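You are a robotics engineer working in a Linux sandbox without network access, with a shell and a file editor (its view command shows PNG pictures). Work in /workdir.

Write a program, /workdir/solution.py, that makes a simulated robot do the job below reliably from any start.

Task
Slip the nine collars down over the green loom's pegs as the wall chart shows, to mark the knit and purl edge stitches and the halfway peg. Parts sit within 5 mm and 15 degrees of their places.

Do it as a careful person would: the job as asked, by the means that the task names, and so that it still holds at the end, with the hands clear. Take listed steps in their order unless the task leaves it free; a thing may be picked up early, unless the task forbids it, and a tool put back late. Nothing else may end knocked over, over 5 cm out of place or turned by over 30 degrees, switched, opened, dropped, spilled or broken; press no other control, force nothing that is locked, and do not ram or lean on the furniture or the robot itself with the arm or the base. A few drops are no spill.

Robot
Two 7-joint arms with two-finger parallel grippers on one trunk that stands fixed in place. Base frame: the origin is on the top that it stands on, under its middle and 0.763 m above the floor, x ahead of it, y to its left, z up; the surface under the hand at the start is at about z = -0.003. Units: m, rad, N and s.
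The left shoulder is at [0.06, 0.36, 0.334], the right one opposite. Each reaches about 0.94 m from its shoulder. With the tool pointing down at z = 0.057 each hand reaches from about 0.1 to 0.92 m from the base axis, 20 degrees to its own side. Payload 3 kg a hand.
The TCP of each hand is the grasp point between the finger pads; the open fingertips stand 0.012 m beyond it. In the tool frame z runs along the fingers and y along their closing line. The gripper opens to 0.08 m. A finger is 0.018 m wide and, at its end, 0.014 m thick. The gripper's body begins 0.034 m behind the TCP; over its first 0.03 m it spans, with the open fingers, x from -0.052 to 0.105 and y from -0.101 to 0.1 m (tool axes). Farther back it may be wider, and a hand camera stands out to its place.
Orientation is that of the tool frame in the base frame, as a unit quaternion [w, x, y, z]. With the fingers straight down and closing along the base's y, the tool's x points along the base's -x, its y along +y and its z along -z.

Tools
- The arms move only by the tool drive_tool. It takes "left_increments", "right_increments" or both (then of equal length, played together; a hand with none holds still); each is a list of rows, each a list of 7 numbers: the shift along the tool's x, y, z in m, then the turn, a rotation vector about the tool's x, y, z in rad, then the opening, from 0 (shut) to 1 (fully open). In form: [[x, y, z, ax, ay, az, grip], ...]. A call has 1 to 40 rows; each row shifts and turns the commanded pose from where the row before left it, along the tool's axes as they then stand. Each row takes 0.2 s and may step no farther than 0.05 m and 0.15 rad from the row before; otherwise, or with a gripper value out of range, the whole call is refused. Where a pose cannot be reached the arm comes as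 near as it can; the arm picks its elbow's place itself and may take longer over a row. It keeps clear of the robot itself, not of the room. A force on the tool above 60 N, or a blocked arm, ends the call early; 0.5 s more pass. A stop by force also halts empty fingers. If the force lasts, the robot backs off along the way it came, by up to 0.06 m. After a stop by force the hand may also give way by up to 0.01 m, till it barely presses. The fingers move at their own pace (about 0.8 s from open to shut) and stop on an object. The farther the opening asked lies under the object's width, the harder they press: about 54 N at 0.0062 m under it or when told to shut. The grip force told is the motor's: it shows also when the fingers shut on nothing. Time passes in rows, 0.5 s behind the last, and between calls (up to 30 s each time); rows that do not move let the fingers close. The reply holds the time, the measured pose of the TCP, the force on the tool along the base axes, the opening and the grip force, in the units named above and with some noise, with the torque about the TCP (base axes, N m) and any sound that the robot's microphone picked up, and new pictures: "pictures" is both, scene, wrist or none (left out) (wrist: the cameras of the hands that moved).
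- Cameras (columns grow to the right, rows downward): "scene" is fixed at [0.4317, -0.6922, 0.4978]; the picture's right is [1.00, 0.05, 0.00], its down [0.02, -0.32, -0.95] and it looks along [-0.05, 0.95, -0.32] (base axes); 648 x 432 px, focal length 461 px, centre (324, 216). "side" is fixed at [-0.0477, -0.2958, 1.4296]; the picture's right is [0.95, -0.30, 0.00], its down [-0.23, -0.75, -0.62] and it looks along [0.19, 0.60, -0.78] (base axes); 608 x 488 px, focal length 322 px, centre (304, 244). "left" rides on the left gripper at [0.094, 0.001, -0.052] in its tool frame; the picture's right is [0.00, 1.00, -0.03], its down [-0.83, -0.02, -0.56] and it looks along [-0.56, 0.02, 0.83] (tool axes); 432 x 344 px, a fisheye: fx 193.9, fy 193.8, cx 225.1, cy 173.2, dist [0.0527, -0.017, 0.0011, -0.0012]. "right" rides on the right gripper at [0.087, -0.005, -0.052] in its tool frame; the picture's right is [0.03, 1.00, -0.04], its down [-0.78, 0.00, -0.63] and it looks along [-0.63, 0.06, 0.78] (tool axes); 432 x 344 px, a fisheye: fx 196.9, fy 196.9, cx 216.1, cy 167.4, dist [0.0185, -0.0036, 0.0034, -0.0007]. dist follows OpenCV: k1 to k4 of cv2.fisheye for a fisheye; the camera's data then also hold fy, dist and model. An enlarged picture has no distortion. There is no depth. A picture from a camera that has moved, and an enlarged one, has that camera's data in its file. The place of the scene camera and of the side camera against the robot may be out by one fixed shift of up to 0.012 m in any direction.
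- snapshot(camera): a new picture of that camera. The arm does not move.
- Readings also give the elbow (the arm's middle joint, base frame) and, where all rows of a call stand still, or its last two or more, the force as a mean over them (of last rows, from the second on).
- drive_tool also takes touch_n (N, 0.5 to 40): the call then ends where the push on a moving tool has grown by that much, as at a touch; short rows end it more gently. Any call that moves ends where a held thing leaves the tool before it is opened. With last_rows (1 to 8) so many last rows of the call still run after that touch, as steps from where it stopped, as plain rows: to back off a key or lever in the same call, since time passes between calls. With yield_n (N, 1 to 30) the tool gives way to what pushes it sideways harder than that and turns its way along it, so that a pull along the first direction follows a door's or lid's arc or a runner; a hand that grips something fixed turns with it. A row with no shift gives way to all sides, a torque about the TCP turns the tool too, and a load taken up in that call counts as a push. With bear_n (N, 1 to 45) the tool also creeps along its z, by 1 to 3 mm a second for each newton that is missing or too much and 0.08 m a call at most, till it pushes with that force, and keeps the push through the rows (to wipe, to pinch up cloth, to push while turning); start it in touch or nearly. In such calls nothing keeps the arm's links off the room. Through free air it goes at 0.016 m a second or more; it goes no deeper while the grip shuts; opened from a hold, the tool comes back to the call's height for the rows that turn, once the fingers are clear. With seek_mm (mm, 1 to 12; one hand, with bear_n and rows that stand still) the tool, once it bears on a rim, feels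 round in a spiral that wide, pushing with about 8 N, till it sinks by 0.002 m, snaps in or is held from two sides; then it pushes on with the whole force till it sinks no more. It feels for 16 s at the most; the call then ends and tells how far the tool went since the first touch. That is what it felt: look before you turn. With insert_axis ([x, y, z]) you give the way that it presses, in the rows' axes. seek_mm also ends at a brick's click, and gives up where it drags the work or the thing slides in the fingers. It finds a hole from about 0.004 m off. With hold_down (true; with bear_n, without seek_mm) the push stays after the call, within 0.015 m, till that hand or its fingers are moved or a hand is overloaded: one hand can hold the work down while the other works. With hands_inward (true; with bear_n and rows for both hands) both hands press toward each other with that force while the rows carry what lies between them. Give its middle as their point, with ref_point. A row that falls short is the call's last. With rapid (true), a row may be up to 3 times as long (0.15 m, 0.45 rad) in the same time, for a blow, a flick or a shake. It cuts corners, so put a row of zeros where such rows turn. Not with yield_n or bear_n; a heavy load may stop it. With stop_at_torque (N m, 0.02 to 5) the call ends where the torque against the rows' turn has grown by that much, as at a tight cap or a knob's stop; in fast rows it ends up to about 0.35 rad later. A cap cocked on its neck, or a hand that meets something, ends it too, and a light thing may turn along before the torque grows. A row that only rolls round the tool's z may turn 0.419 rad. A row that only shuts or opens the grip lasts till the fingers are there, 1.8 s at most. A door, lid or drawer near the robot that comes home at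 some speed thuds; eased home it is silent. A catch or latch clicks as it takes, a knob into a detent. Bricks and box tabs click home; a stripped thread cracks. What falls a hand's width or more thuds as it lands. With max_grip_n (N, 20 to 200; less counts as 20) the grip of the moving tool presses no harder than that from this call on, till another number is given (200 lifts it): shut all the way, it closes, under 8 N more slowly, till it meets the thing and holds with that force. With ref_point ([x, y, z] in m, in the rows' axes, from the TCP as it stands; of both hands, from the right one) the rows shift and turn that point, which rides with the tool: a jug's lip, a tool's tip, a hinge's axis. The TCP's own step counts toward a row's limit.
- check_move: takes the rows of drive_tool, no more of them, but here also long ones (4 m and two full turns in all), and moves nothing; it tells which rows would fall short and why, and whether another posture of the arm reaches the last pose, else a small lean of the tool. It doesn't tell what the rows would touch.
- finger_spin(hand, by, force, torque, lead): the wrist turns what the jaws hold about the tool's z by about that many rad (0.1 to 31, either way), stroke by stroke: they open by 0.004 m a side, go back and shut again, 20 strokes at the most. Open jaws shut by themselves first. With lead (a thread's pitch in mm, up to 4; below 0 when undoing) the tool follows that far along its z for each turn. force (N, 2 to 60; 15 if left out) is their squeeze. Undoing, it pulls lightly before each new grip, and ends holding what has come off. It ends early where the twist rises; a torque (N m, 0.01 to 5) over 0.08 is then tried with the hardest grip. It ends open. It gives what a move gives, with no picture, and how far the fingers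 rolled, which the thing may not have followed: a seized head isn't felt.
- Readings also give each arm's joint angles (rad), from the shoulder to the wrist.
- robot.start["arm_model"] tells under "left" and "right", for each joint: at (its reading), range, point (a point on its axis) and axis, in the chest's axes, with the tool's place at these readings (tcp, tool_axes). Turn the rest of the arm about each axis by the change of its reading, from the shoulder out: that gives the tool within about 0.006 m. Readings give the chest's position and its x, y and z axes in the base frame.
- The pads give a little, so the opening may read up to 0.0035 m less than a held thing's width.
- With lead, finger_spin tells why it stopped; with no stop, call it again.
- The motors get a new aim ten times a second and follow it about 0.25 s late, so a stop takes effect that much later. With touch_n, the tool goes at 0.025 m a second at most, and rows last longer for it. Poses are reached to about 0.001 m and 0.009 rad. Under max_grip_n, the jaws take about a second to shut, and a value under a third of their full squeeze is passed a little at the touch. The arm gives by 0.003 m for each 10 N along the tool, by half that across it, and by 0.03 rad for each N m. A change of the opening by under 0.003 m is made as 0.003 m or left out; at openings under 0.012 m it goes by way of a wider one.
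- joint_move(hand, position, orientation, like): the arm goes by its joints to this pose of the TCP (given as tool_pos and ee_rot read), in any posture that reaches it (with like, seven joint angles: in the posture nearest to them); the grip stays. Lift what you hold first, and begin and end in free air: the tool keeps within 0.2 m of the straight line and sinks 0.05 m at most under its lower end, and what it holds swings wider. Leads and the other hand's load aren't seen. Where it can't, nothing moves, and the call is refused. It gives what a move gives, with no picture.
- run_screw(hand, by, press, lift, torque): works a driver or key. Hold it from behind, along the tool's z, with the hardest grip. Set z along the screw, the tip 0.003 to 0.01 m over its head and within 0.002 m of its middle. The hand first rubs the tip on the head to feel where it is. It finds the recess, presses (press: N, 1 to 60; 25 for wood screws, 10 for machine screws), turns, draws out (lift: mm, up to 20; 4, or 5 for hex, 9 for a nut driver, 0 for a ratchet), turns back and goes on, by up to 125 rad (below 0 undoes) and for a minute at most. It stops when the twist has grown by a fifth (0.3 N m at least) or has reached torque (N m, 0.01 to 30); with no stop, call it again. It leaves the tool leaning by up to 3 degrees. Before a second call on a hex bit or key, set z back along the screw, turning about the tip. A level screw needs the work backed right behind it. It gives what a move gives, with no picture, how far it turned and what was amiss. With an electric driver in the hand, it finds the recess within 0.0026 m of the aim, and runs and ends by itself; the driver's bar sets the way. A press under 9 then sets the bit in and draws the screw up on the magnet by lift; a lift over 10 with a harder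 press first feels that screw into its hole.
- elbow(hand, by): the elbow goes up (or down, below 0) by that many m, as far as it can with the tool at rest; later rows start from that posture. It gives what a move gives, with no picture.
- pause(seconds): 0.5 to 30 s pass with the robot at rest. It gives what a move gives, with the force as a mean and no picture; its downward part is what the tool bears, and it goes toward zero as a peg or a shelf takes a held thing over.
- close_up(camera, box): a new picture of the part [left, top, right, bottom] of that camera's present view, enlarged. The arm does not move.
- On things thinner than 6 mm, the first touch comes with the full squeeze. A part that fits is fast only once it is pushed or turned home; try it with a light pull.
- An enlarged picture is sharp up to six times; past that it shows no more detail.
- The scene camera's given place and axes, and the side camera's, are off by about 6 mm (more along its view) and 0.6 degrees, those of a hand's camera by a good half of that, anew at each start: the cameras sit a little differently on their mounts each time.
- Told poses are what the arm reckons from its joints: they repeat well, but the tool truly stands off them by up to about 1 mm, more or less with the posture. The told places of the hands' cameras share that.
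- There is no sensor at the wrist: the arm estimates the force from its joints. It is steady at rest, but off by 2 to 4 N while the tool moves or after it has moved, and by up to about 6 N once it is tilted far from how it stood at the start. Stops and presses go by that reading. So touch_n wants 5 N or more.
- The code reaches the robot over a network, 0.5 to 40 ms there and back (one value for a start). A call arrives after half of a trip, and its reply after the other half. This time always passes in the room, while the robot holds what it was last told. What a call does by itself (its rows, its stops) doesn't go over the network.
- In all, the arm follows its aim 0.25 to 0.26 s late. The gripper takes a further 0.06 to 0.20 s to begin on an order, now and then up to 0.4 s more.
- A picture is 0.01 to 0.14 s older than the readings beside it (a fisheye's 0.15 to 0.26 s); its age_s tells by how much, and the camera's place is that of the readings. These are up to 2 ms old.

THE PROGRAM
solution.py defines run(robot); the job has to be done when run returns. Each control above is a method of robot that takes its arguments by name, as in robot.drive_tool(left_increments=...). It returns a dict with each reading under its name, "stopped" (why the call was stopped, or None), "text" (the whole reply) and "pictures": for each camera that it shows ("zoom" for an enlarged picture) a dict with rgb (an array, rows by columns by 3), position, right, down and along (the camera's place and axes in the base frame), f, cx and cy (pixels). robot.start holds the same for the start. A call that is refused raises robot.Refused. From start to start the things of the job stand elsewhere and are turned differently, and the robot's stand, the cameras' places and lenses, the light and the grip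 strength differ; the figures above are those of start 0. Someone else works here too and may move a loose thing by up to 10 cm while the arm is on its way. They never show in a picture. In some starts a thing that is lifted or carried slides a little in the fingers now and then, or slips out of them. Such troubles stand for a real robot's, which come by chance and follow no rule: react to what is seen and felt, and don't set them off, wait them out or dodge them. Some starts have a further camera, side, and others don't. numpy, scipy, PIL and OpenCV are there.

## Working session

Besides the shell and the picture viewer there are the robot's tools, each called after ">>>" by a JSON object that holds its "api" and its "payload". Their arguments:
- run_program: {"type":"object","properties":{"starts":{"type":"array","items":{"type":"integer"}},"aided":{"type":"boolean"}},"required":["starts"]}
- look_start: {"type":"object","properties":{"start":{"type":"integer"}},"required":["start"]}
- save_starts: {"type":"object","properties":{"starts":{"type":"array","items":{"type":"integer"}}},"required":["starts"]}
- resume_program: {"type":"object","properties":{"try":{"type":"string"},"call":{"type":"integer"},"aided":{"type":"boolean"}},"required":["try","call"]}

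Start 0 reads:
time_s: 0.0
left_tool_pos: [0.4267, 0.4759, 0.3435]
left_ee_rot: [0.0, 0.0, 1.0, 0.0]
left_ft_force: [0.0, 0.0, 0.0]
left_wrist_torque: [0.0, 0.0, 0.0]
left_finger_gap: 0.0799
left_gripper_force: 0.3
left_joint angles: [-0.305, -0.513, 0.0, 2.552, 0.0, 1.103, -0.305]
left_elbow: [-0.0191, 0.335, 0.65]
right_tool_pos: [0.5417, 0.0286, 0.3104]
right_ee_rot: [0.0, 0.0, 1.0, 0.0]
right_ft_force: [0.0, 0.0, 0.0]
right_wrist_torque: [0.0, 0.0, 0.0]
right_finger_gap: 0.0799
right_gripper_force: 0.1
right_joint angles: [0.586, 0.232, 0.101, 1.824, -0.026, 1.087, 0.696]
right_elbow: [0.182, -0.2688, 0.623]
chest position: [-0.0001, 0.0, 0.3338]
chest axes: [[1.0, 0.0, 0.0], [0.0, 1.0, 0.0], [0.0, 0.0, 1.0]]
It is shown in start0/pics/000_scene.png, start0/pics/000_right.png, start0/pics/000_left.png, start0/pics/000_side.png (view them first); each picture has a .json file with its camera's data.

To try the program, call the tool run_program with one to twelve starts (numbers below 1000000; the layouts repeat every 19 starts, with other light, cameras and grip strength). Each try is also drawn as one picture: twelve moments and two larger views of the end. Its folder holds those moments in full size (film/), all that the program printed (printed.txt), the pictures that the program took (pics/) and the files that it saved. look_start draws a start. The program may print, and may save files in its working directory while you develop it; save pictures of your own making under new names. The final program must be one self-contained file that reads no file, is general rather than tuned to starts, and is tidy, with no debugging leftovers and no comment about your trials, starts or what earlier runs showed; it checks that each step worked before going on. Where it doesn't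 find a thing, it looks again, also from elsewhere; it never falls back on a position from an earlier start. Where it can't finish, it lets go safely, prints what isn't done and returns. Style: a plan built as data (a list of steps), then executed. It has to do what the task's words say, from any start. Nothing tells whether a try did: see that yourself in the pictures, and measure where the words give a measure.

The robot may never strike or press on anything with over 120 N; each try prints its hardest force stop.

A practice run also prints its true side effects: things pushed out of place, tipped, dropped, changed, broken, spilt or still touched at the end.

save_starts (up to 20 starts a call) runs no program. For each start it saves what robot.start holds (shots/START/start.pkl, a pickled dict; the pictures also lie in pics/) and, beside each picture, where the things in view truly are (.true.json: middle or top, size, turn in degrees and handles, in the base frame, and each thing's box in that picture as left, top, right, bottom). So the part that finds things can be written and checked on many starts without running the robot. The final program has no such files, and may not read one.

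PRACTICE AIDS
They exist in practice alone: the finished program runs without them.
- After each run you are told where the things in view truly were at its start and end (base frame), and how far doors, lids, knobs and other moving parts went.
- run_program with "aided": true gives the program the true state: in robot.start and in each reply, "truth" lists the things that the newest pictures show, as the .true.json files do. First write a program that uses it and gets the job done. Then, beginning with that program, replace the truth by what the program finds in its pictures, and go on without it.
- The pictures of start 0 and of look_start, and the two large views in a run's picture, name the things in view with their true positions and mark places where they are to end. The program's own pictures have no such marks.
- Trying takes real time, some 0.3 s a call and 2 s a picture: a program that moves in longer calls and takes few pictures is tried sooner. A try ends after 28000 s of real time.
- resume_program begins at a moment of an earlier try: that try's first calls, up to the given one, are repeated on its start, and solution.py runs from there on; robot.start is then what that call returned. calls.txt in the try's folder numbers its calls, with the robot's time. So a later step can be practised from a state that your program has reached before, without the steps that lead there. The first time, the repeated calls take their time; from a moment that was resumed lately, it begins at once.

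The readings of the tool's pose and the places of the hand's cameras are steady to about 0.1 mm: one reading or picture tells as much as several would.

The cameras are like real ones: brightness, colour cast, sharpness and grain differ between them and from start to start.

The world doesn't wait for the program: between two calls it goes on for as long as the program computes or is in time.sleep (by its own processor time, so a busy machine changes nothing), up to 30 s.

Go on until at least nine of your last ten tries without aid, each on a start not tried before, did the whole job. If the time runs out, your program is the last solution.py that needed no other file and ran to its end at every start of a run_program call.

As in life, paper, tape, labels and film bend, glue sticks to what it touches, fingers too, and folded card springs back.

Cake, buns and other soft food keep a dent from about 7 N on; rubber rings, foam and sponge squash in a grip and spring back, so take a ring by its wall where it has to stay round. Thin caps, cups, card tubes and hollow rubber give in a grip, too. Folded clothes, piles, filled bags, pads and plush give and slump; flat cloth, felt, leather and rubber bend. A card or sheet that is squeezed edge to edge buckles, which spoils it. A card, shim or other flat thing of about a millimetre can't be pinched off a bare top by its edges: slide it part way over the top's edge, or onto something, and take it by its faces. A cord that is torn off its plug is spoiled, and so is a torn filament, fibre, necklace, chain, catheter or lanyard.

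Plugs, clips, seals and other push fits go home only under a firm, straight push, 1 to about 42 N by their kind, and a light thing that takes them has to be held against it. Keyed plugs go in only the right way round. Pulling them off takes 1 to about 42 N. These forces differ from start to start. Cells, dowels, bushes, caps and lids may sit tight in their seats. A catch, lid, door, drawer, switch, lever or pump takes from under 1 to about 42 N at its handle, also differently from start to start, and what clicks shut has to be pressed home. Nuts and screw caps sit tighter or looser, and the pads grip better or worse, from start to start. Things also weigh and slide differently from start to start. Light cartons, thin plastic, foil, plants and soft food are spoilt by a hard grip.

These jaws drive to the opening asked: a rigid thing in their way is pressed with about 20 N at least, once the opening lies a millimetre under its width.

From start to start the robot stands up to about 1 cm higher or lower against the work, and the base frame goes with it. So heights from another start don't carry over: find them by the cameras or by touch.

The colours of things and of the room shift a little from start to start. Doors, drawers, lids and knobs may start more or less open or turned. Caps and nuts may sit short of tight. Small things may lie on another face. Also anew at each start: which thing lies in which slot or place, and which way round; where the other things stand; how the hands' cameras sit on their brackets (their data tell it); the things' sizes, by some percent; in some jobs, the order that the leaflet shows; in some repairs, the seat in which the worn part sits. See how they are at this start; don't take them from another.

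```bash
cd /workdir; ls -laR . | head -50; for f in start0/pics/*.json; do echo $f; cat $f; echo; done; nproc; python3 -V
```

```text
.:
total 16
drwxr-xr-x  4 agent agent 4096 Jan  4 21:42 .
drwxr-xr-x 22 root  root  4096 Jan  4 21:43 ..
drwxr-xr-x  2 agent agent 4096 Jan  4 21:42 pics
drwxr-xr-x  3 agent agent 4096 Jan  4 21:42 start0

./pics:
total 8
drwxr-xr-x 2 agent agent 4096 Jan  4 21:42 .
drwxr-xr-x 4 agent agent 4096 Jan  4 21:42 ..

./start0:
total 12
drwxr-xr-x 3 agent agent 4096 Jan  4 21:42 .
drwxr-xr-x 4 agent agent 4096 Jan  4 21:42 ..
drwxr-xr-x 2 agent agent 4096 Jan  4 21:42 pics

./start0/pics:
total 1352
drwxr-xr-x 2 agent agent   4096 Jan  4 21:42 .
drwxr-xr-x 3 agent agent   4096 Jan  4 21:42 ..
-rw-r--r-- 1 agent agent    273 Jan  1  1970 000_left.json
-rw-r--r-- 1 agent agent 249361 Jan  1  1970 000_left.png
-rw-r--r-- 1 agent agent    276 Jan  1  1970 000_right.json
-rw-r--r-- 1 agent agent 209480 Jan  1  1970 000_right.png
-rw-r--r-- 1 agent agent    197 Jan  1  1970 000_scene.json
-rw-r--r-- 1 agent agent 436777 Jan  1  1970 000_scene.png
-rw-r--r-- 1 agent agent    200 Jan  1  1970 000_side.json
-rw-r--r-- 1 agent agent 458345 Jan  1  1970 000_side.png
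start0/pics/000_left.json
{"position": [0.332, 0.4775, 0.3953], "right": [0.0024, 0.9997, 0.0255], "down": [0.8265, -0.0164, 0.5627], "along": [0.5629, 0.0197, -0.8262], "f": 193.9, "cx": 225.1, "cy": 173.2, "fy": 193.8, "dist": [0.0527, -0.017, 0.0011, -0.0012], "model": "fisheye", "age_s": 0.204}
start0/pics/000_right.json
{"position": [0.4532, 0.0247, 0.3619], "right": [-0.0327, 0.9985, 0.0438], "down": [0.7781, -0.0021, 0.6282], "along": [0.6274, 0.0547, -0.7769], "f": 196.9, "cx": 216.1, "cy": 167.4, "fy": 196.9, "dist": [0.0185, -0.0036, 0.0034, -0.0007], "model": "fisheye", "age_s": 0.223}
start0/pics/000_scene.json
{"position": [0.4317, -0.6922, 0.4978], "right": [0.9987, 0.0507, 0.0], "down": [0.0161, -0.3179, -0.948], "along": [-0.0481, 0.9468, -0.3183], "f": 461.0, "cx": 324.0, "cy": 216.0, "age_s": 0.105}
start0/pics/000_side.json
{"position": [-0.0477, -0.2958, 1.4296], "right": [0.9542, -0.2993, 0.0], "down": [-0.2338, -0.7454, -0.6243], "along": [0.1868, 0.5957, -0.7812], "f": 322.1, "cx": 304.0, "cy": 244.0, "age_s": 0.087}
2
Python 3.13.15
```

View /workdir/start0/pics/000_scene.png

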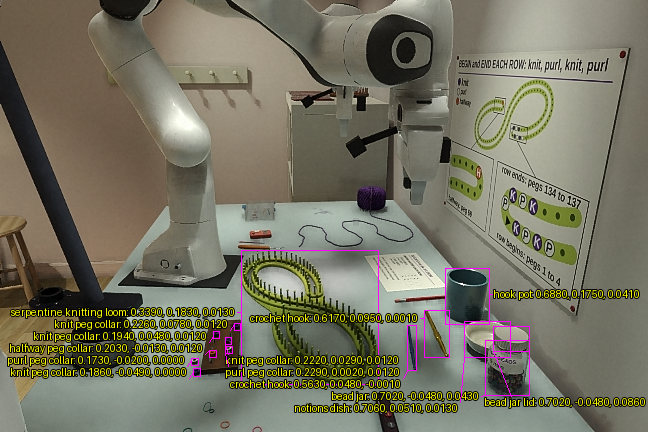

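View /workdir/start0/pics/000_right.png

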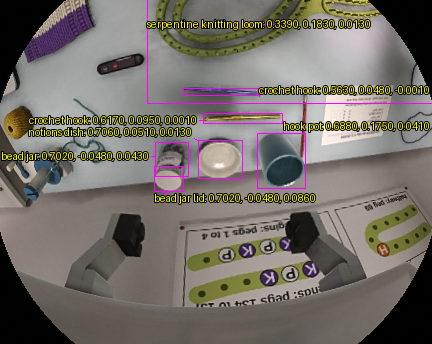

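View /workdir/start0/pics/000_left.png

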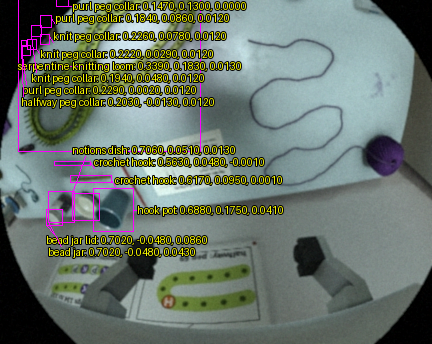

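View /workdir/start0/pics/000_side.png

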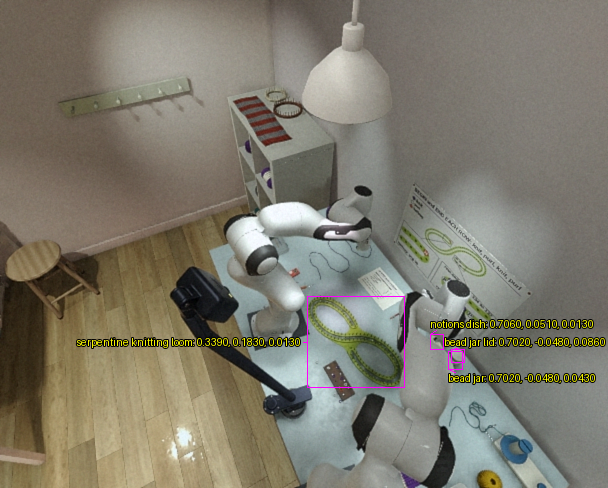

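>>> {"api": "save_starts", "payload": {"starts": [0,1,2,3,4,5,6,7,8,9,10,11,12,13,14,15,16,17,18,19]}}

```text
shots/0: start.pkl, pics/000_scene.true.json, pics/000_right.true.json, pics/000_left.true.json, pics/000_side.true.json
shots/1: start.pkl, pics/000_scene.true.json, pics/000_right.true.json, pics/000_left.true.json, pics/000_side.true.json
shots/2: start.pkl, pics/000_scene.true.json, pics/000_right.true.json, pics/000_left.true.json, pics/000_side.true.json
shots/3: start.pkl, pics/000_scene.true.json, pics/000_right.true.json, pics/000_left.true.json, pics/000_side.true.json
shots/4: start.pkl, pics/000_scene.true.json, pics/000_right.true.json, pics/000_left.true.json, pics/000_side.true.json
shots/5: start.pkl, pics/000_scene.true.json, pics/000_right.true.json, pics/000_left.true.json, pics/000_side.true.json
shots/6: start.pkl, pics/000_scene.true.json, pics/000_right.true.json, pics/000_left.true.json, pics/000_side.true.json
shots/7: start.pkl, pics/000_scene.true.json, pics/000_right.true.json, pics/000_left.true.json, pics/000_side.true.json
shots/8: start.pkl, pics/000_scene.true.json, pics/000_right.true.json, pics/000_left.true.json, pics/000_side.true.json
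shots/9: start.pkl, pics/000_scene.true.json, pics/000_right.true.json, pics/000_left.true.json, pics/000_side.true.json
shots/10: start.pkl, pics/000_scene.true.json, pics/000_right.true.json, pics/000_left.true.json, pics/000_side.true.json
shots/11: start.pkl, pics/000_scene.true.json, pics/000_right.true.json, pics/000_left.true.json, pics/000_side.true.json
shots/12: start.pkl, pics/000_scene.true.json, pics/000_right.true.json, pics/000_left.true.json, pics/000_side.true.json
shots/13: start.pkl, pics/000_scene.true.json, pics/000_right.true.json, pics/000_left.true.json, pics/000_side.true.json
shots/14: start.pkl, pics/000_scene.true.json, pics/000_right.true.json, pics/000_left.true.json, pics/000_side.true.json
shots/15: start.pkl, pics/000_scene.true.json, pics/000_right.true.json, pics/000_left.true.json, pics/000_side.true.json
shots/16: start.pkl, pics/000_scene.true.json, pics/000_right.true.json, pics/000_left.true.json, pics/000_side.true.json
shots/17: start.pkl, pics/000_scene.true.json, pics/000_right.true.json, pics/000_left.true.json, pics/000_side.true.json
shots/18: start.pkl, pics/000_scene.true.json, pics/000_right.true.json, pics/000_left.true.json, pics/000_side.true.json
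shots/19: start.pkl, pics/000_scene.true.json, pics/000_right.true.json, pics/000_left.true.json, pics/000_side.true.json
```

>>> {"api": "look_start", "payload": {"start": 1}}

```text
time_s: 0.0
left_tool_pos: [0.5305, 0.2117, 0.2795]
left_ee_rot: [0.0, 0.0, 1.0, 0.0]
left_ft_force: [0.0, 0.0, 0.0]
left_wrist_torque: [0.0, 0.0, 0.0]
left_finger_gap: 0.08
left_gripper_force: 0.0
left_joint angles: [0.22, -0.098, 0.084, 2.328, 0.01, 0.911, 0.297]
left_elbow: [0.1082, 0.3418, 0.6568]
right_tool_pos: [0.5619, -0.2631, 0.2338]
right_ee_rot: [0.0, 0.0, 1.0, 0.0]
right_ft_force: [0.0, 0.0, 0.0]
right_wrist_torque: [0.0, 0.0, 0.0]
right_finger_gap: 0.08
right_gripper_force: 0.0
right_joint angles: [0.093, 0.023, 0.098, 2.316, -0.002, 0.805, 0.192]
right_elbow: [0.148, -0.3443, 0.648]
chest position: [0.0001, -0.0, 0.3341]
chest axes: [[1.0, 0.0, 0.0], [0.0, 1.0, 0.0], [0.0, 0.0, 1.0]]
pictures: runs/002_start1/pics/000_scene.png, runs/002_start1/pics/000_right.png, runs/002_start1/pics/000_left.png, runs/002_start1/pics/000_side.png
```

```bash
cd /workdir; ls shots/0 shots/0/pics; cat shots/0/pics/000_scene.true.json; python3 -c "
import pickle
d=pickle.load(open('shots/0/start.pkl','rb'))
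for k,v in d.items():
    if k!='pictures': print(k,repr(v))
for k,v in d['pictures'].items(): print(k,{a:(b if a!='rgb' else b.shape) for a,b in v.items()})
"; pip list 2>/dev/null
```

```text
shots/0:
pics
start.pkl

shots/0/pics:
000_left.json
000_left.png
000_left.true.json
000_right.json
000_right.png
000_right.true.json
000_scene.json
000_scene.png
000_scene.true.json
000_side.json
000_side.png
000_side.true.json
{"time_s": 0.0, "things": [{"name": "serpentine knitting loom", "centre": [0.339, 0.183, 0.013], "size": [0.516, 0.269, 0.033], "yaw": -81.0, "tilt": 0, "foot_top_z": [-0.003, 0.029], "box": [241, 250, 378, 384]}, {"name": "knit peg collar", "centre": [0.226, 0.078, 0.012], "size": [0.011, 0.011, 0.008], "yaw": 89.0, "tilt": 0, "foot_top_z": [0.008, 0.016], "box": [234, 323, 240, 330]}, {"name": "purl peg collar", "centre": [0.147, 0.13, 0.0], "size": [0.011, 0.011, 0.008], "yaw": -6.0, "tilt": 0, "foot_top_z": [-0.003, 0.004]}, {"name": "knit peg collar", "centre": [0.222, 0.029, 0.012], "size": [0.011, 0.011, 0.008], "yaw": -7.0, "tilt": 0, "foot_top_z": [0.008, 0.016], "box": [225, 337, 231, 344]}, {"name": "purl peg collar", "centre": [0.184, 0.086, 0.012], "size": [0.011, 0.011, 0.008], "yaw": 100.0, "tilt": 0, "foot_top_z": [0.008, 0.016]}, {"name": "knit peg collar", "centre": [0.194, 0.048, 0.012], "size": [0.011, 0.011, 0.008], "yaw": 84.0, "tilt": 0, "foot_top_z": [0.008, 0.016], "box": [213, 331, 219, 338]}, {"name": "purl peg collar", "centre": [0.229, 0.002, 0.012], "size": [0.011, 0.011, 0.008], "yaw": -58.0, "tilt": 0, "foot_top_z": [0.008, 0.016], "box": [225, 346, 232, 353]}, {"name": "knit peg collar", "centre": [0.186, -0.049, 0.0], "size": [0.011, 0.011, 0.008], "yaw": -114.0, "tilt": 0, "foot_top_z": [-0.003, 0.004], "box": [193, 368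, 200, 376]}, {"name": "purl peg collar", "centre": [0.173, -0.02, 0.0], "size": [0.011, 0.011, 0.008], "yaw": 167.0, "tilt": 0, "foot_top_z": [-0.003, 0.004], "box": [191, 358, 198, 365]}, {"name": "halfway peg collar", "centre": [0.203, -0.013, 0.012], "size": [0.011, 0.011, 0.008], "yaw": 157.0, "tilt": 0, "foot_top_z": [0.008, 0.016], "box": [209, 350, 216, 357]}, {"name": "bead jar lid", "centre": [0.702, -0.048, 0.086], "size": [0.051, 0.051, 0.015], "yaw": -54.0, "tilt": 0, "foot_top_z": [0.078, 0.093], "box": [493, 326, 529, 351]}, {"name": "crochet hook", "centre": [0.563, 0.048, -0.001], "size": [0.141, 0.008, 0.006], "yaw": -92.0, "tilt": 0, "foot_top_z": [-0.003, 0.002], "box": [407, 325, 416, 370]}, {"name": "bead jar", "centre": [0.702, -0.048, 0.043], "size": [0.06, 0.06, 0.093], "yaw": -54.0, "tilt": 0, "foot_top_z": [-0.003, 0.09], "box": [485, 340, 529, 395]}, {"name": "crochet hook", "centre": [0.617, 0.095, 0.001], "size": [0.157, 0.01, 0.008], "yaw": -86.0, "tilt": 0, "foot_top_z": [-0.003, 0.005], "box": [424, 310, 449, 357]}, {"name": "notions dish", "centre": [0.706, 0.051, 0.013], "size": [0.094, 0.092, 0.033], "yaw": -81.0, "tilt": 0, "foot_top_z": [-0.003, 0.029], "box": [464, 321, 510, 357]}, {"name": "hook pot", "centre": [0.688, 0.175, 0.041], "size": [0.082, 0.08, 0.088], "yaw": -93.0, "tilt": 0, "foot_top_z": [-0.003, 0.084], "box": [445, 268, 489, 324]}]}stopped None
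text 'time_s: 0.0\nleft_tool_pos: [0.4267, 0.4759, 0.3435]\nleft_ee_rot: [0.0, 0.0, 1.0, 0.0]\nleft_ft_force: [0.0, 0.0, 0.0]\nleft_wrist_torque: [0.0, 0.0, 0.0]\nleft_finger_gap: 0.0799\nleft_gripper_force: 0.3\nleft_joint angles: [-0.305, -0.513, 0.0, 2.552, 0.0, 1.103, -0.305]\nleft_elbow: [-0.0191, 0.335, 0.65]\nright_tool_pos: [0.5417, 0.0286, 0.3104]\nright_ee_rot: [0.0, 0.0, 1.0, 0.0]\nright_ft_force: [0.0, 0.0, 0.0]\nright_wrist_torque: [0.0, 0.0, 0.0]\nright_finger_gap: 0.0799\nright_gripper_force: 0.1\nright_joint angles: [0.586, 0.232, 0.101, 1.824, -0.026, 1.087, 0.696]\nright_elbow: [0.182, -0.2688, 0.623]\nchest position: [-0.0001, 0.0, 0.3338]\nchest axes: [[1.0, 0.0, 0.0], [0.0, 1.0, 0.0], [0.0, 0.0, 1.0]]'
time_s 0.0
left_tool_pos [0.4267, 0.4759, 0.3435]
left_ee_rot [0.0, 0.0, 1.0, 0.0]
left_ft_force [0.0, 0.0, 0.0]
left_wrist_torque [0.0, 0.0, 0.0]
left_finger_gap 0.0799
left_gripper_force 0.3
left_joint angles [-0.305, -0.513, 0.0, 2.552, 0.0, 1.103, -0.305]
left_elbow [-0.0191, 0.335, 0.65]
right_tool_pos [0.5417, 0.0286, 0.3104]
right_ee_rot [0.0, 0.0, 1.0, 0.0]
right_ft_force [0.0, 0.0, 0.0]
right_wrist_torque [0.0, 0.0, 0.0]
right_finger_gap 0.0799
right_gripper_force 0.1
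right_joint angles [0.586, 0.232, 0.101, 1.824, -0.026, 1.087, 0.696]
right_elbow [0.182, -0.2688, 0.623]
chest position [-0.0001, 0.0, 0.3338]
chest axes [[1.0, 0.0, 0.0], [0.0, 1.0, 0.0], [0.0, 0.0, 1.0]]
arm_model {'left': {'at': [-0.30596, -0.51348, -0.00035, 2.5515, -0.00035, 1.1034, -0.30578], 'range': [[-2.86234, 2.86234], [-1.72788, 1.72788], [-2.86234, 2.86234], [0.10472, 3.03687], [-2.86234, 2.86234], [-0.57596, 3.12414], [-3.64774, 2.07694]], 'point': [[0.06, 0.36, 0.0], [0.06, 0.36, 0.0], [-0.088, 0.3133, 0.2753], [-0.0195, 0.3349, 0.3158], [0.3428, 0.4495, 0.2165], [0.3428, 0.4495, 0.2165], [0.4268, 0.476, 0.1095]], 'axis': [[0.0, 0.0, -1.0], [-0.3012, 0.9536, 0.0], [0.4683, 0.1479, -0.8711], [-0.3015, 0.9535, -0.0002], [-0.8513, -0.2691, 0.4505], [-0.3013, 0.9535, 0.0002], [-0.0001, -0.0002, 1.0]], 'slides': [False, False, False, False, False, False, False], 'tcp': [0.4268, 0.476, 0.0095], 'tool_axes': [[-1.0, -0.0003, -0.0001], [-0.0003, 1.0, 0.0002], [0.0001, 0.0002, -1.0]]}, 'right': {'at': [0.58591, 0.23195, 0.10071, 1.82335, -0.02635, 1.08734, 0.69656], 'range': [[-2.86234, 2.86234], [-1.72788, 1.72788], [-2.86234, 2.86234], [0.10472, 3.03687], [-2.86234, 2.86234], [-0.57596, 3.12414], [-3.64774, 2.07694]], 'point': [[0.06, -0.36, 0.0], [0.06, -0.36, 0.0], [0.1205, -0.3198, 0.3076], [0.1825, -0.2688, 0.2887], [0.4742, -0.0278, 0.1833], [0.4742, -0.0278, 0.1833], [0.5418, 0.0286, 0.0763]], 'axis': [[0.0, 0.0, 1.0], [-0.553, 0.8332, 0.0], [0.1915, 0.1271, 0.9732], [-0.6317, 0.7749, 0.0231], [0.6795, 0.5678, -0.4647], [-0.6413, 0.7673, -0.0001], [0.0003, 0.0, -1.0]], 'slides': [False, False, False, False, False, False, False], 'tcp': [0.5418, 0.0286, -0.0237], 'tool_axes': [[-1.0, 0.0004, -0.0003], [0.0004, 1.0, 0.0], [0.0003, 0.0, -1.0]]}}
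scene {'position': array([ 0.4317, -0.6922,  0.4978]), 'right': array([0.9987, 0.0507, 0.    ]), 'down': array([ 0.0161, -0.3179, -0.948 ]), 'along': array([-0.0481,  0.9468, -0.3183]), 'f': 461.0, 'cx': 324.0, 'cy': 216.0, 'age_s': 0.105, 'rgb': (432, 648, 3)}
right {'position': array([0.4532, 0.0247, 0.3619]), 'right': array([-0.0327,  0.9985,  0.0438]), 'down': array([ 0.7781, -0.0021,  0.6282]), 'along': array([ 0.6274,  0.0547, -0.7769]), 'f': 196.9, 'cx': 216.1, 'cy': 167.4, 'fy': 196.9, 'dist': array([ 0.0185, -0.0036,  0.0034, -0.0007]), 'model': 'fisheye', 'age_s': 0.223, 'rgb': (344, 432, 3)}
left {'position': array([0.332 , 0.4775, 0.3953]), 'right': array([0.0024, 0.9997, 0.0255]), 'down': array([ 0.8265, -0.0164,  0.5627]), 'along': array([ 0.5629,  0.0197, -0.8262]), 'f': 193.9, 'cx': 225.1, 'cy': 173.2, 'fy': 193.8, 'dist': array([ 0.0527, -0.017 ,  0.0011, -0.0012]), 'model': 'fisheye', 'age_s': 0.204, 'rgb': (344, 432, 3)}
side {'position': array([-0.0477, -0.2958,  1.4296]), 'right': array([ 0.9542, -0.2993,  0.    ]), 'down': array([-0.2338, -0.7454, -0.6243]), 'along': array([ 0.1868,  0.5957, -0.7812]), 'f': 322.1, 'cx': 304.0, 'cy': 244.0, 'age_s': 0.087, 'rgb': (488, 608, 3)}
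```

View /workdir/runs/002_start1/pics/000_scene.png

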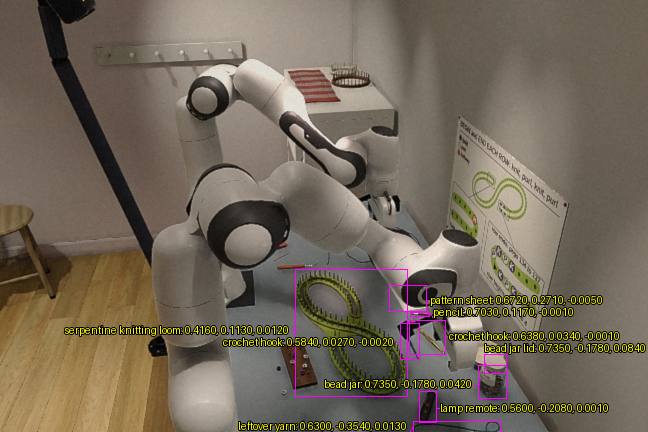

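View /workdir/runs/002_start1/pics/000_side.png

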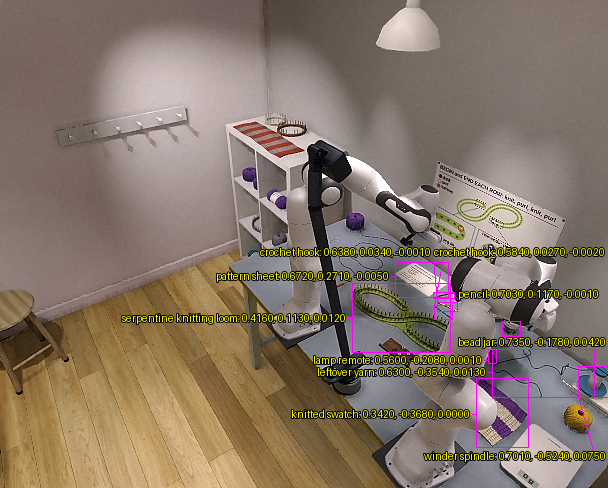

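```bash
cd /workdir; cat > summ.py <<'E'
import json,glob,pickle
for s in range(20):
    th={}
    for f in glob.glob(f'shots/{s}/pics/*.true.json'):
        for t in json.load(open(f))['things']:
            th[(t['name'],tuple(t['centre']))]=t
    d=pickle.load(open(f'shots/{s}/start.pkl','rb'))
    print('==',s,d['left_tool_pos'],d['right_tool_pos'],d['left_ee_rot'],d['right_ee_rot'],list(d['pictures']), d['pictures']['scene']['position'],d['pictures']['scene']['f'])
    for k in sorted(th):
        t=th[k]
        if 'loom' in k[0] or 'collar' in k[0] or s in(0,1): print('  ',{a:b for a,b in t.items() if a!='box'})
E
python3 summ.py | cut -c1-220 | sed "s/'//g" | head -120
```

```text
== 0 [0.4267, 0.4759, 0.3435] [0.5417, 0.0286, 0.3104] [0.0, 0.0, 1.0, 0.0] [0.0, 0.0, 1.0, 0.0] [scene, right, left, side] [ 0.4317 -0.6922  0.4978] 461.0
   {name: bead jar, centre: [0.702, -0.048, 0.043], size: [0.06, 0.06, 0.093], yaw: -54.0, tilt: 0, foot_top_z: [-0.003, 0.09]}
   {name: bead jar lid, centre: [0.702, -0.048, 0.086], size: [0.051, 0.051, 0.015], yaw: -54.0, tilt: 0, foot_top_z: [0.078, 0.093]}
   {name: crochet hook, centre: [0.563, 0.048, -0.001], size: [0.141, 0.008, 0.006], yaw: -92.0, tilt: 0, foot_top_z: [-0.003, 0.002]}
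   {name: crochet hook, centre: [0.617, 0.095, 0.001], size: [0.157, 0.01, 0.008], yaw: -86.0, tilt: 0, foot_top_z: [-0.003, 0.005]}
   {name: halfway peg collar, centre: [0.203, -0.013, 0.012], size: [0.011, 0.011, 0.008], yaw: 157.0, tilt: 0, foot_top_z: [0.008, 0.016]}
   {name: hook pot, centre: [0.688, 0.175, 0.041], size: [0.082, 0.08, 0.088], yaw: -93.0, tilt: 0, foot_top_z: [-0.003, 0.084]}
   {name: knit peg collar, centre: [0.186, -0.049, 0.0], size: [0.011, 0.011, 0.008], yaw: -114.0, tilt: 0, foot_top_z: [-0.003, 0.004]}
   {name: knit peg collar, centre: [0.194, 0.048, 0.012], size: [0.011, 0.011, 0.008], yaw: 84.0, tilt: 0, foot_top_z: [0.008, 0.016]}
   {name: knit peg collar, centre: [0.222, 0.029, 0.012], size: [0.011, 0.011, 0.008], yaw: -7.0, tilt: 0, foot_top_z: [0.008, 0.016]}
   {name: knit peg collar, centre: [0.226, 0.078, 0.012], size: [0.011, 0.011, 0.008], yaw: 89.0, tilt: 0, foot_top_z: [0.008, 0.016]}
   {name: notions dish, centre: [0.706, 0.051, 0.013], size: [0.094, 0.092, 0.033], yaw: -81.0, tilt: 0, foot_top_z: [-0.003, 0.029]}
   {name: purl peg collar, centre: [0.147, 0.13, 0.0], size: [0.011, 0.011, 0.008], yaw: -6.0, tilt: 0, foot_top_z: [-0.003, 0.004]}
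   {name: purl peg collar, centre: [0.173, -0.02, 0.0], size: [0.011, 0.011, 0.008], yaw: 167.0, tilt: 0, foot_top_z: [-0.003, 0.004]}
   {name: purl peg collar, centre: [0.184, 0.086, 0.012], size: [0.011, 0.011, 0.008], yaw: 100.0, tilt: 0, foot_top_z: [0.008, 0.016]}
   {name: purl peg collar, centre: [0.229, 0.002, 0.012], size: [0.011, 0.011, 0.008], yaw: -58.0, tilt: 0, foot_top_z: [0.008, 0.016]}
   {name: serpentine knitting loom, centre: [0.339, 0.183, 0.013], size: [0.516, 0.269, 0.033], yaw: -81.0, tilt: 0, foot_top_z: [-0.003, 0.029]}
== 1 [0.5305, 0.2117, 0.2795] [0.5619, -0.2631, 0.2338] [0.0, 0.0, 1.0, 0.0] [0.0, 0.0, 1.0, 0.0] [scene, right, left, side] [ 0.1672 -1.1031  1.047 ] 541.0
   {name: bead jar, centre: [0.735, -0.178, 0.042], size: [0.06, 0.06, 0.093], yaw: -100.0, tilt: 0, foot_top_z: [-0.005, 0.088]}
   {name: bead jar lid, centre: [0.735, -0.178, 0.084], size: [0.051, 0.051, 0.015], yaw: -100.0, tilt: 0, foot_top_z: [0.077, 0.092]}
   {name: crochet hook, centre: [0.584, 0.027, -0.002], size: [0.152, 0.008, 0.006], yaw: -88.0, tilt: 0, foot_top_z: [-0.005, 0.001]}
   {name: crochet hook, centre: [0.638, 0.034, -0.001], size: [0.16, 0.01, 0.009], yaw: -71.0, tilt: 0, foot_top_z: [-0.005, 0.004]}
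   {name: knitted swatch, centre: [0.342, -0.368, 0.0], corners: [[0.44, -0.456, 0.0], [0.434, -0.269, 0.0], [0.237, -0.275, 0.0], [0.242, -0.461, 0.001]], top_z: 0.002, own_corners: [[0.237, -0.275, 0.0], [0
   {name: lamp key, centre: [0.558, -0.213, 0.008], handles: [[0.558, -0.213, 0.01]], moves: slides, axis: [-0.04, 0.02, -1.0], now: -0.0, shut_open: [0.0, 0.001]}
   {name: lamp remote, centre: [0.56, -0.208, 0.001], size: [0.097, 0.023, 0.012], yaw: -122.0, tilt: 3, foot_top_z: [-0.005, 0.008]}
   {name: leftover yarn, centre: [0.63, -0.354, 0.013], corners: [[0.705, -0.278, -0.003], [0.514, -0.26, -0.002], [0.55, -0.438, -0.002], [0.701, -0.513, 0.123]], top_z: 0.123}
   {name: pattern sheet, centre: [0.672, 0.271, -0.005], corners: [[0.755, 0.173, -0.005], [0.737, 0.382, -0.005], [0.589, 0.369, -0.005], [0.608, 0.16, -0.005]], top_z: -0.005, own_corners: [[0.589, 0.369, -
   {name: pencil, centre: [0.703, 0.117, -0.001], size: [0.172, 0.008, 0.008], yaw: -17.0, tilt: 0, foot_top_z: [-0.005, 0.003]}
   {name: purl peg collar, centre: [0.277, -0.04, 0.011], size: [0.012, 0.012, 0.008], yaw: -93.0, tilt: 0, foot_top_z: [0.007, 0.015]}
   {name: purl peg collar, centre: [0.285, -0.005, 0.011], size: [0.012, 0.012, 0.008], yaw: 156.0, tilt: 0, foot_top_z: [0.007, 0.015]}
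   {name: ring stitch marker, centre: [0.333, -0.246, -0.004], size: [0.015, 0.015, 0.002], yaw: -15.0, tilt: 0, foot_top_z: [-0.005, -0.003]}
   {name: serpentine knitting loom, centre: [0.416, 0.113, 0.012], size: [0.533, 0.278, 0.034], yaw: -93.0, tilt: 0, foot_top_z: [-0.005, 0.029]}
   {name: spot key, centre: [0.546, -0.231, 0.008], handles: [[0.546, -0.231, 0.01]], moves: slides, axis: [-0.04, 0.02, -1.0], now: -0.0, shut_open: [0.0, 0.001]}
   {name: winder spindle, centre: [0.701, -0.524, 0.075], moves: turns, axis: [0.0, 0.0, 1.0], pivot: [0.701, -0.524, 0.031], now: 0.0, shut_open: [0.0, 360.0]}
== 2 [0.4964, 0.2478, 0.2987] [0.6218, -0.2579, 0.2503] [0.0, 0.0, 1.0, 0.0] [0.0, 0.001, 1.0, 0.0] [scene, right, left, side] [-0.9733 -0.4554  0.9466] 368.1
   {name: halfway peg collar, centre: [0.254, -0.044, 0.014], size: [0.012, 0.012, 0.008], yaw: 111.0, tilt: 0, foot_top_z: [0.009, 0.018]}
   {name: knit peg collar, centre: [0.204, 0.004, 0.014], size: [0.012, 0.012, 0.008], yaw: 2.0, tilt: 0, foot_top_z: [0.009, 0.018]}
   {name: knit peg collar, centre: [0.232, -0.089, 0.014], size: [0.012, 0.012, 0.008], yaw: -10.0, tilt: 0, foot_top_z: [0.009, 0.018]}
   {name: knit peg collar, centre: [0.25, -0.011, 0.014], size: [0.012, 0.012, 0.008], yaw: 67.0, tilt: 0, foot_top_z: [0.009, 0.018]}
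   {name: knit peg collar, centre: [0.254, -0.069, 0.014], size: [0.012, 0.012, 0.008], yaw: -102.0, tilt: 0, foot_top_z: [0.009, 0.018]}
   {name: purl peg collar, centre: [0.202, -0.028, 0.014], size: [0.012, 0.012, 0.008], yaw: 152.0, tilt: 0, foot_top_z: [0.009, 0.018]}
   {name: purl peg collar, centre: [0.208, 0.046, 0.014], size: [0.012, 0.012, 0.008], yaw: 47.0, tilt: 0, foot_top_z: [0.009, 0.018]}
   {name: purl peg collar, centre: [0.223, -0.052, 0.014], size: [0.012, 0.012, 0.008], yaw: -163.0, tilt: 0, foot_top_z: [0.009, 0.018]}
   {name: purl peg collar, centre: [0.224, -0.115, 0.014], size: [0.012, 0.012, 0.008], yaw: 119.0, tilt: 0, foot_top_z: [0.009, 0.018]}
   {name: serpentine knitting loom, centre: [0.354, 0.109, 0.015], size: [0.561, 0.292, 0.036], yaw: -84.0, tilt: 0, foot_top_z: [-0.003, 0.033]}
== 3 [0.6141, 0.1353, 0.2635] [0.5871, -0.3158, 0.2374] [-0.001, 0.0, 1.0, 0.0] [0.0, 0.0, 1.0, 0.0] [scene, right, left, side] [ 0.0454 -1.53    1.2161] 593.5
   {name: serpentine knitting loom, centre: [0.376, 0.052, 0.014], size: [0.516, 0.269, 0.033], yaw: -87.0, tilt: 0, foot_top_z: [-0.003, 0.03]}
== 4 [0.5709, 0.2813, 0.255] [0.549, -0.1295, 0.2847] [-0.001, 0.001, 1.0, 0.0] [-0.001, 0.001, 1.0, 0.0] [scene, right, left, side] [-0.9398 -0.8652  0.7875] 463.4
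   {name: serpentine knitting loom, centre: [0.313, 0.097, 0.013], size: [0.567, 0.295, 0.036], yaw: -88.0, tilt: 0, foot_top_z: [-0.005, 0.031]}
== 5 [0.5442, 0.1285, 0.2823] [0.6254, -0.2835, 0.2963] [0.0, 0.002, 1.0, 0.001] [0.001, -0.001, 1.0, 0.0] [scene, right, left, side] [-1.3383 -0.6965  0.5909] 508.5
   {name: serpentine knitting loom, centre: [0.35, 0.056, 0.016], size: [0.518, 0.27, 0.033], yaw: -89.0, tilt: 0, foot_top_z: [0.0, 0.033]}
== 6 [0.4429, 0.5058, 0.2668] [0.4797, 0.0712, 0.2707] [0.001, 0.0, 1.0, 0.001] [0.0, -0.001, 1.0, -0.001] [scene, right, left, side] [-0.7514 -0.4752  0.7128] 339.1
   {name: collar stand, centre: [0.173, 0.098, 0.008], size: [0.153, 0.061, 0.021], yaw: -81.0, tilt: 0, foot_top_z: [-0.003, 0.018]}
   {name: loom hook, centre: [0.188, 0.56, 0.003], size: [0.136, 0.018, 0.011], yaw: 27.0, tilt: 0, foot_top_z: [-0.003, 0.008]}
   {name: purl peg collar, centre: [0.191, 0.143, 0.012], size: [0.011, 0.011, 0.007], yaw: -95.0, tilt: 0, foot_top_z: [0.008, 0.016]}
   {name: serpentine knitting loom, centre: [0.328, 0.224, 0.013], size: [0.505, 0.263, 0.032], yaw: -86.0, tilt: 0, foot_top_z: [-0.003, 0.029]}
== 7 [0.3594, 0.4701, 0.3236] [0.66, -0.0131, 0.3324] [-0.001, 0.0, 1.0, 0.0] [0.0, 0.0, 1.0, 0.0] [scene, right, left, side] [-1.4122 -0.8343  1.0276] 532.9
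   {name: halfway peg collar, centre: [0.236, 0.071, 0.012], size: [0.011, 0.011, 0.008], yaw: -100.0, tilt: 0, foot_top_z: [0.008, 0.016]}
   {name: knit peg collar, centre: [0.227, 0.13, 0.012], size: [0.011, 0.011, 0.008], yaw: -97.0, tilt: 0, foot_top_z: [0.008, 0.016]}
   {name: knit peg collar, centre: [0.228, 0.043, 0.012], size: [0.011, 0.011, 0.008], yaw: -179.0, tilt: 0, foot_top_z: [0.008, 0.016]}
   {name: knit peg collar, centre: [0.242, 0.016, 0.012], size: [0.011, 0.011, 0.008], yaw: -95.0, tilt: 0, foot_top_z: [0.008, 0.016]}
   {name: knit peg collar, centre: [0.265, 0.091, 0.012], size: [0.011, 0.011, 0.008], yaw: 155.0, tilt: 0, foot_top_z: [0.008, 0.016]}
   {name: purl peg collar, centre: [0.181, 0.125, 0.001], size: [0.011, 0.011, 0.008], yaw: 98.0, tilt: 0, foot_top_z: [-0.003, 0.005]}
   {name: purl peg collar, centre: [0.182, 0.151, 0.001], size: [0.011, 0.011, 0.008], yaw: 32.0, tilt: 0, foot_top_z: [-0.003, 0.005]}
   {name: purl peg collar, centre: [0.227, 0.097, 0.012], size: [0.011, 0.011, 0.008], yaw: -146.0, tilt: 0, foot_top_z: [0.008, 0.016]}
   {name: purl peg collar, centre: [0.26, 0.031, 0.012], size: [0.011, 0.011, 0.008], yaw: 153.0, tilt: 0, foot_top_z: [0.008, 0.016]}
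   {name: serpentine knitting loom, centre: [0.352, 0.186, 0.013], size: [0.52, 0.271, 0.033], yaw: -87.0, tilt: 0, foot_top_z: [-0.003, 0.03]}
== 8 [0.5688, 0.1928, 0.231] [0.6141, -0.2031, 0.3045] [0.0, 0.0, 1.0, 0.0] [0.0, 0.0, 1.0, 0.0] [scene, right, left, side] [-0.0912  0.013   0.8762] 273.8
   {name: loom hook, centre: [0.271, 0.421, -0.004], size: [0.146, 0.019, 0.012], yaw: 41.0, tilt: 0, foot_top_z: [-0.01, 0.002]}
   {name: serpentine knitting loom, centre: [0.38, 0.098, 0.007], size: [0.533, 0.277, 0.034], yaw: -91.0, tilt: 0, foot_top_z: [-0.01, 0.024]}
== 9 [0.3857, 0.5669, 0.3276] [0.5259, 0.0111, 0.2324] [0.0, 0.0, 1.0, 0.0] [0.0, 0.0, 1.0, 0.0] [scene, right, left, side] [-0.6664 -0.5703  0.6189] 373.2
   {name: halfway peg collar, centre: [0.19, 0.115, 0.008], size: [0.013, 0.013, 0.009], yaw: 48.0, tilt: 0, foot_top_z: [0.004, 0.012]}
   {name: knit peg collar, centre: [0.191, 0.198, 0.008], size: [0.013, 0.013, 0.009], yaw: 121.0, tilt: 0, foot_top_z: [0.004, 0.012]}
   {name: knit peg collar, centre: [0.201, 0.142, 0.008], size: [0.013, 0.013, 0.009], yaw: -64.0, tilt: 0, foot_top_z: [0.004, 0.012]}
   {name: knit peg collar, centre: [0.216, 0.079, 0.008], size: [0.013, 0.013, 0.009], yaw: 124.0, tilt: 0, foot_top_z: [0.004, 0.012]}
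   {name: knit peg collar, centre: [0.232, 0.145, 0.008], size: [0.013, 0.013, 0.009], yaw: 128.0, tilt: 0, foot_top_z: [0.004, 0.012]}
   {name: purl peg collar, centre: [0.161, 0.162, -0.003], size: [0.013, 0.013, 0.009], yaw: -78.0, tilt: 90, foot_top_z: [-0.012, 0.005]}
   {name: purl peg collar, centre: [0.207, 0.054, 0.008], size: [0.013, 0.013, 0.009], yaw: 156.0, tilt: 0, foot_top_z: [0.004, 0.012]}
   {name: purl peg collar, centre: [0.247, 0.105, 0.008], size: [0.013, 0.013, 0.009], yaw: 112.0, tilt: 0, foot_top_z: [0.004, 0.012]}
   {name: purl peg collar, centre: [0.254, 0.071, 0.008], size: [0.013, 0.013, 0.009], yaw: 17.0, tilt: 0, foot_top_z: [0.004, 0.012]}
   {name: serpentine knitting loom, centre: [0.335, 0.245, 0.009], size: [0.579, 0.302, 0.037], yaw: -81.0, tilt: 0, foot_top_z: [-0.009, 0.028]}
== 10 [0.5547, 0.1228, 0.3139] [0.4107, -0.3125, 0.2867] [0.0, 0.0, 1.0, 0.0] [0.001, -0.001, 1.0, 0.0] [scene, right, left, side] [ 0.2445 -0.9712  0.5786] 542.4
   {name: halfway peg collar, centre: [0.284, -0.153, 0.013], size: [0.013, 0.013, 0.009], yaw: 8.0, tilt: 0, foot_top_z: [0.008, 0.017]}
   {name: knit peg collar, centre: [0.247, -0.023, 0.013], size: [0.013, 0.013, 0.009], yaw: 172.0, tilt: 0, foot_top_z: [0.008, 0.017]}
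   {name: knit peg collar, centre: [0.253, -0.138, 0.013], size: [0.013, 0.013, 0.009], yaw: 146.0, tilt: 0, foot_top_z: [0.008, 0.017]}
   {name: knit peg collar, centre: [0.254, -0.089, 0.013], size: [0.013, 0.013, 0.009], yaw: -27.0, tilt: 0, foot_top_z: [0.008, 0.017]}
   {name: knit peg collar, centre: [0.275, -0.054, 0.013], size: [0.013, 0.013, 0.009], yaw: 94.0, tilt: 0, foot_top_z: [0.008, 0.017]}
   {name: purl peg collar, centre: [0.217, -0.175, 0.0], size: [0.013, 0.013, 0.009], yaw: 119.0, tilt: 0, foot_top_z: [-0.005, 0.004]}
   {name: purl peg collar, centre: [0.247, -0.058, 0.013], size: [0.013, 0.013, 0.009], yaw: 85.0, tilt: 0, foot_top_z: [0.008, 0.017]}
   {name: purl peg collar, centre: [0.262, -0.168, 0.013], size: [0.013, 0.013, 0.009], yaw: -39.0, tilt: 0, foot_top_z: [0.008, 0.017]}
   {name: purl peg collar, centre: [0.279, -0.123, 0.013], size: [0.013, 0.013, 0.009], yaw: 5.0, tilt: 0, foot_top_z: [0.008, 0.017]}
   {name: serpentine knitting loom, centre: [0.364, 0.027, 0.014], size: [0.583, 0.304, 0.037], yaw: -79.0, tilt: 0, foot_top_z: [-0.005, 0.032]}
== 11 [0.5189, 0.4265, 0.2497] [0.4987, -0.1285, 0.339] [0.0, 0.0, 1.0, 0.0] [0.0, 0.0, 1.0, 0.0] [scene, right, left, side] [-0.6335 -0.5154  0.864 ] 367.0
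   {name: halfway peg collar, centre: [0.186, -0.027, 0.012], size: [0.012, 0.012, 0.008], yaw: -95.0, tilt: 0, foot_top_z: [0.008, 0.016]}
   {name: knit peg collar, centre: [0.203, 0.086, 0.012], size: [0.012, 0.012, 0.008], yaw: -37.0, tilt: 0, foot_top_z: [0.008, 0.016]}
   {name: knit peg collar, centre: [0.207, 0.046, 0.012], size: [0.012, 0.012, 0.008], yaw: -118.0, tilt: 0, foot_top_z: [0.008, 0.016]}
   {name: knit peg collar, centre: [0.229, 0.002, 0.012], size: [0.012, 0.012, 0.008], yaw: 39.0, tilt: 0, foot_top_z: [0.008, 0.016]}
   {name: knit peg collar, centre: [0.239, -0.026, 0.012], size: [0.012, 0.012, 0.008], yaw: -143.0, tilt: 0, foot_top_z: [0.008, 0.016]}
   {name: loom hook, centre: [0.253, 0.508, 0.001], size: [0.134, 0.018, 0.011], yaw: 18.0, tilt: 0, foot_top_z: [-0.005, 0.007]}
   {name: purl peg collar, centre: [0.188, 0.008, 0.012], size: [0.012, 0.012, 0.008], yaw: 3.0, tilt: 0, foot_top_z: [0.008, 0.016]}
   {name: purl peg collar, centre: [0.197, -0.048, 0.012], size: [0.012, 0.012, 0.008], yaw: -123.0, tilt: 0, foot_top_z: [0.008, 0.016]}
   {name: purl peg collar, centre: [0.236, 0.035, 0.012], size: [0.012, 0.012, 0.008], yaw: 38.0, tilt: 0, foot_top_z: [0.008, 0.016]}
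   {name: purl peg collar, centre: [0.239, 0.065, 0.012], size: [0.012, 0.012, 0.008], yaw: 50.0, tilt: 0, foot_top_z: [0.008, 0.016]}
   {name: serpentine knitting loom, centre: [0.348, 0.147, 0.013], size: [0.556, 0.289, 0.035], yaw: -88.0, tilt: 0, foot_top_z: [-0.004, 0.031]}
== 12 [0.5727, 0.2344, 0.3213] [0.5934, -0.2699, 0.3307] [0.0, 0.0, 1.0, 0.0] [0.0, 0.0, 1.0, 0.0] [scene, right, left, side] [-1.3901 -0.9387  1.0432] 534.6
   {name: serpentine knitting loom, centre: [0.351, 0.044, 0.016], size: [0.539, 0.281, 0.034], yaw: -93.0, tilt: 0, foot_top_z: [-0.001, 0.033]}
== 13 [0.5443, 0.1327, 0.2355] [0.6307, -0.2911, 0.2323] [0.0, -0.003, 1.0, -0.002] [-0.001, 0.0, 1.0, 0.0] [scene, right, left, side] [-0.7839 -0.4119  0.8073] 418.3
   {name: loom hook, centre: [0.353, 0.397, 0.0], size: [0.136, 0.018, 0.011], yaw: -25.0, tilt: 0, foot_top_z: [-0.006, 0.005]}
   {name: serpentine knitting loom, centre: [0.394, 0.033, 0.012], size: [0.546, 0.284, 0.035], yaw: -97.0, tilt: 0, foot_top_z: [-0.006, 0.029]}
== 14 [0.4567, 0.4809, 0.345] [0.6268, 0.0411, 0.2686] [-0.001, 0.0, 1.0, 0.0] [0.0, 0.001, 1.0, 0.0] [scene, right, left, side] [-1.6337 -0.0937  0.9923] 526.7
   {name: halfway peg collar, centre: [0.276, 0.19, 0.013], size: [0.011, 0.011, 0.007], yaw: -180.0, tilt: 0, foot_top_z: [0.01, 0.017]}
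   {name: knit peg collar, centre: [0.231, 0.163, 0.002], size: [0.011, 0.011, 0.007], yaw: 83.0, tilt: 0, foot_top_z: [-0.001, 0.006]}
   {name: knit peg collar, centre: [0.269, 0.125, 0.013], size: [0.011, 0.011, 0.007], yaw: -136.0, tilt: 0, foot_top_z: [0.01, 0.017]}
   {name: knit peg collar, centre: [0.282, 0.219, 0.013], size: [0.011, 0.011, 0.007], yaw: 171.0, tilt: 0, foot_top_z: [0.01, 0.017]}
   {name: knit peg collar, centre: [0.31, 0.177, 0.013], size: [0.011, 0.011, 0.007], yaw: -31.0, tilt: 0, foot_top_z: [0.01, 0.017]}
   {name: purl peg collar, centre: [0.23, 0.087, 0.002], size: [0.011, 0.011, 0.007], yaw: 8.0, tilt: 0, foot_top_z: [-0.001, 0.006]}
   {name: purl peg collar, centre: [0.249, 0.233, 0.002], size: [0.011, 0.011, 0.007], yaw: 128.0, tilt: 0, foot_top_z: [-0.001, 0.006]}
   {name: purl peg collar, centre: [0.297, 0.121, 0.013], size: [0.011, 0.011, 0.007], yaw: -53.0, tilt: 0, foot_top_z: [0.01, 0.017]}
   {name: purl peg collar, centre: [0.321, 0.219, 0.013], size: [0.011, 0.011, 0.007], yaw: 22.0, tilt: 0, foot_top_z: [0.01, 0.017]}
   {name: serpentine knitting loom, centre: [0.434, 0.25, 0.015], size: [0.504, 0.262, 0.032], yaw: -103.0, tilt: 0, foot_top_z: [-0.001, 0.031]}
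```

```bash
cd /workdir; mkdir -p v; python3 -c "
from PIL import Image
for k in range(2):
    W=Image.new('RGB',(648*3,432*3))
    for i in range(9):
        W.paste(Image.open(f'shots/{2+k*9+i}/pics/000_scene.png'),(648*(i%3),432*(i//3)))
    W.save(f'v/sc{k}.png')
"
```

```text
(no output)
```

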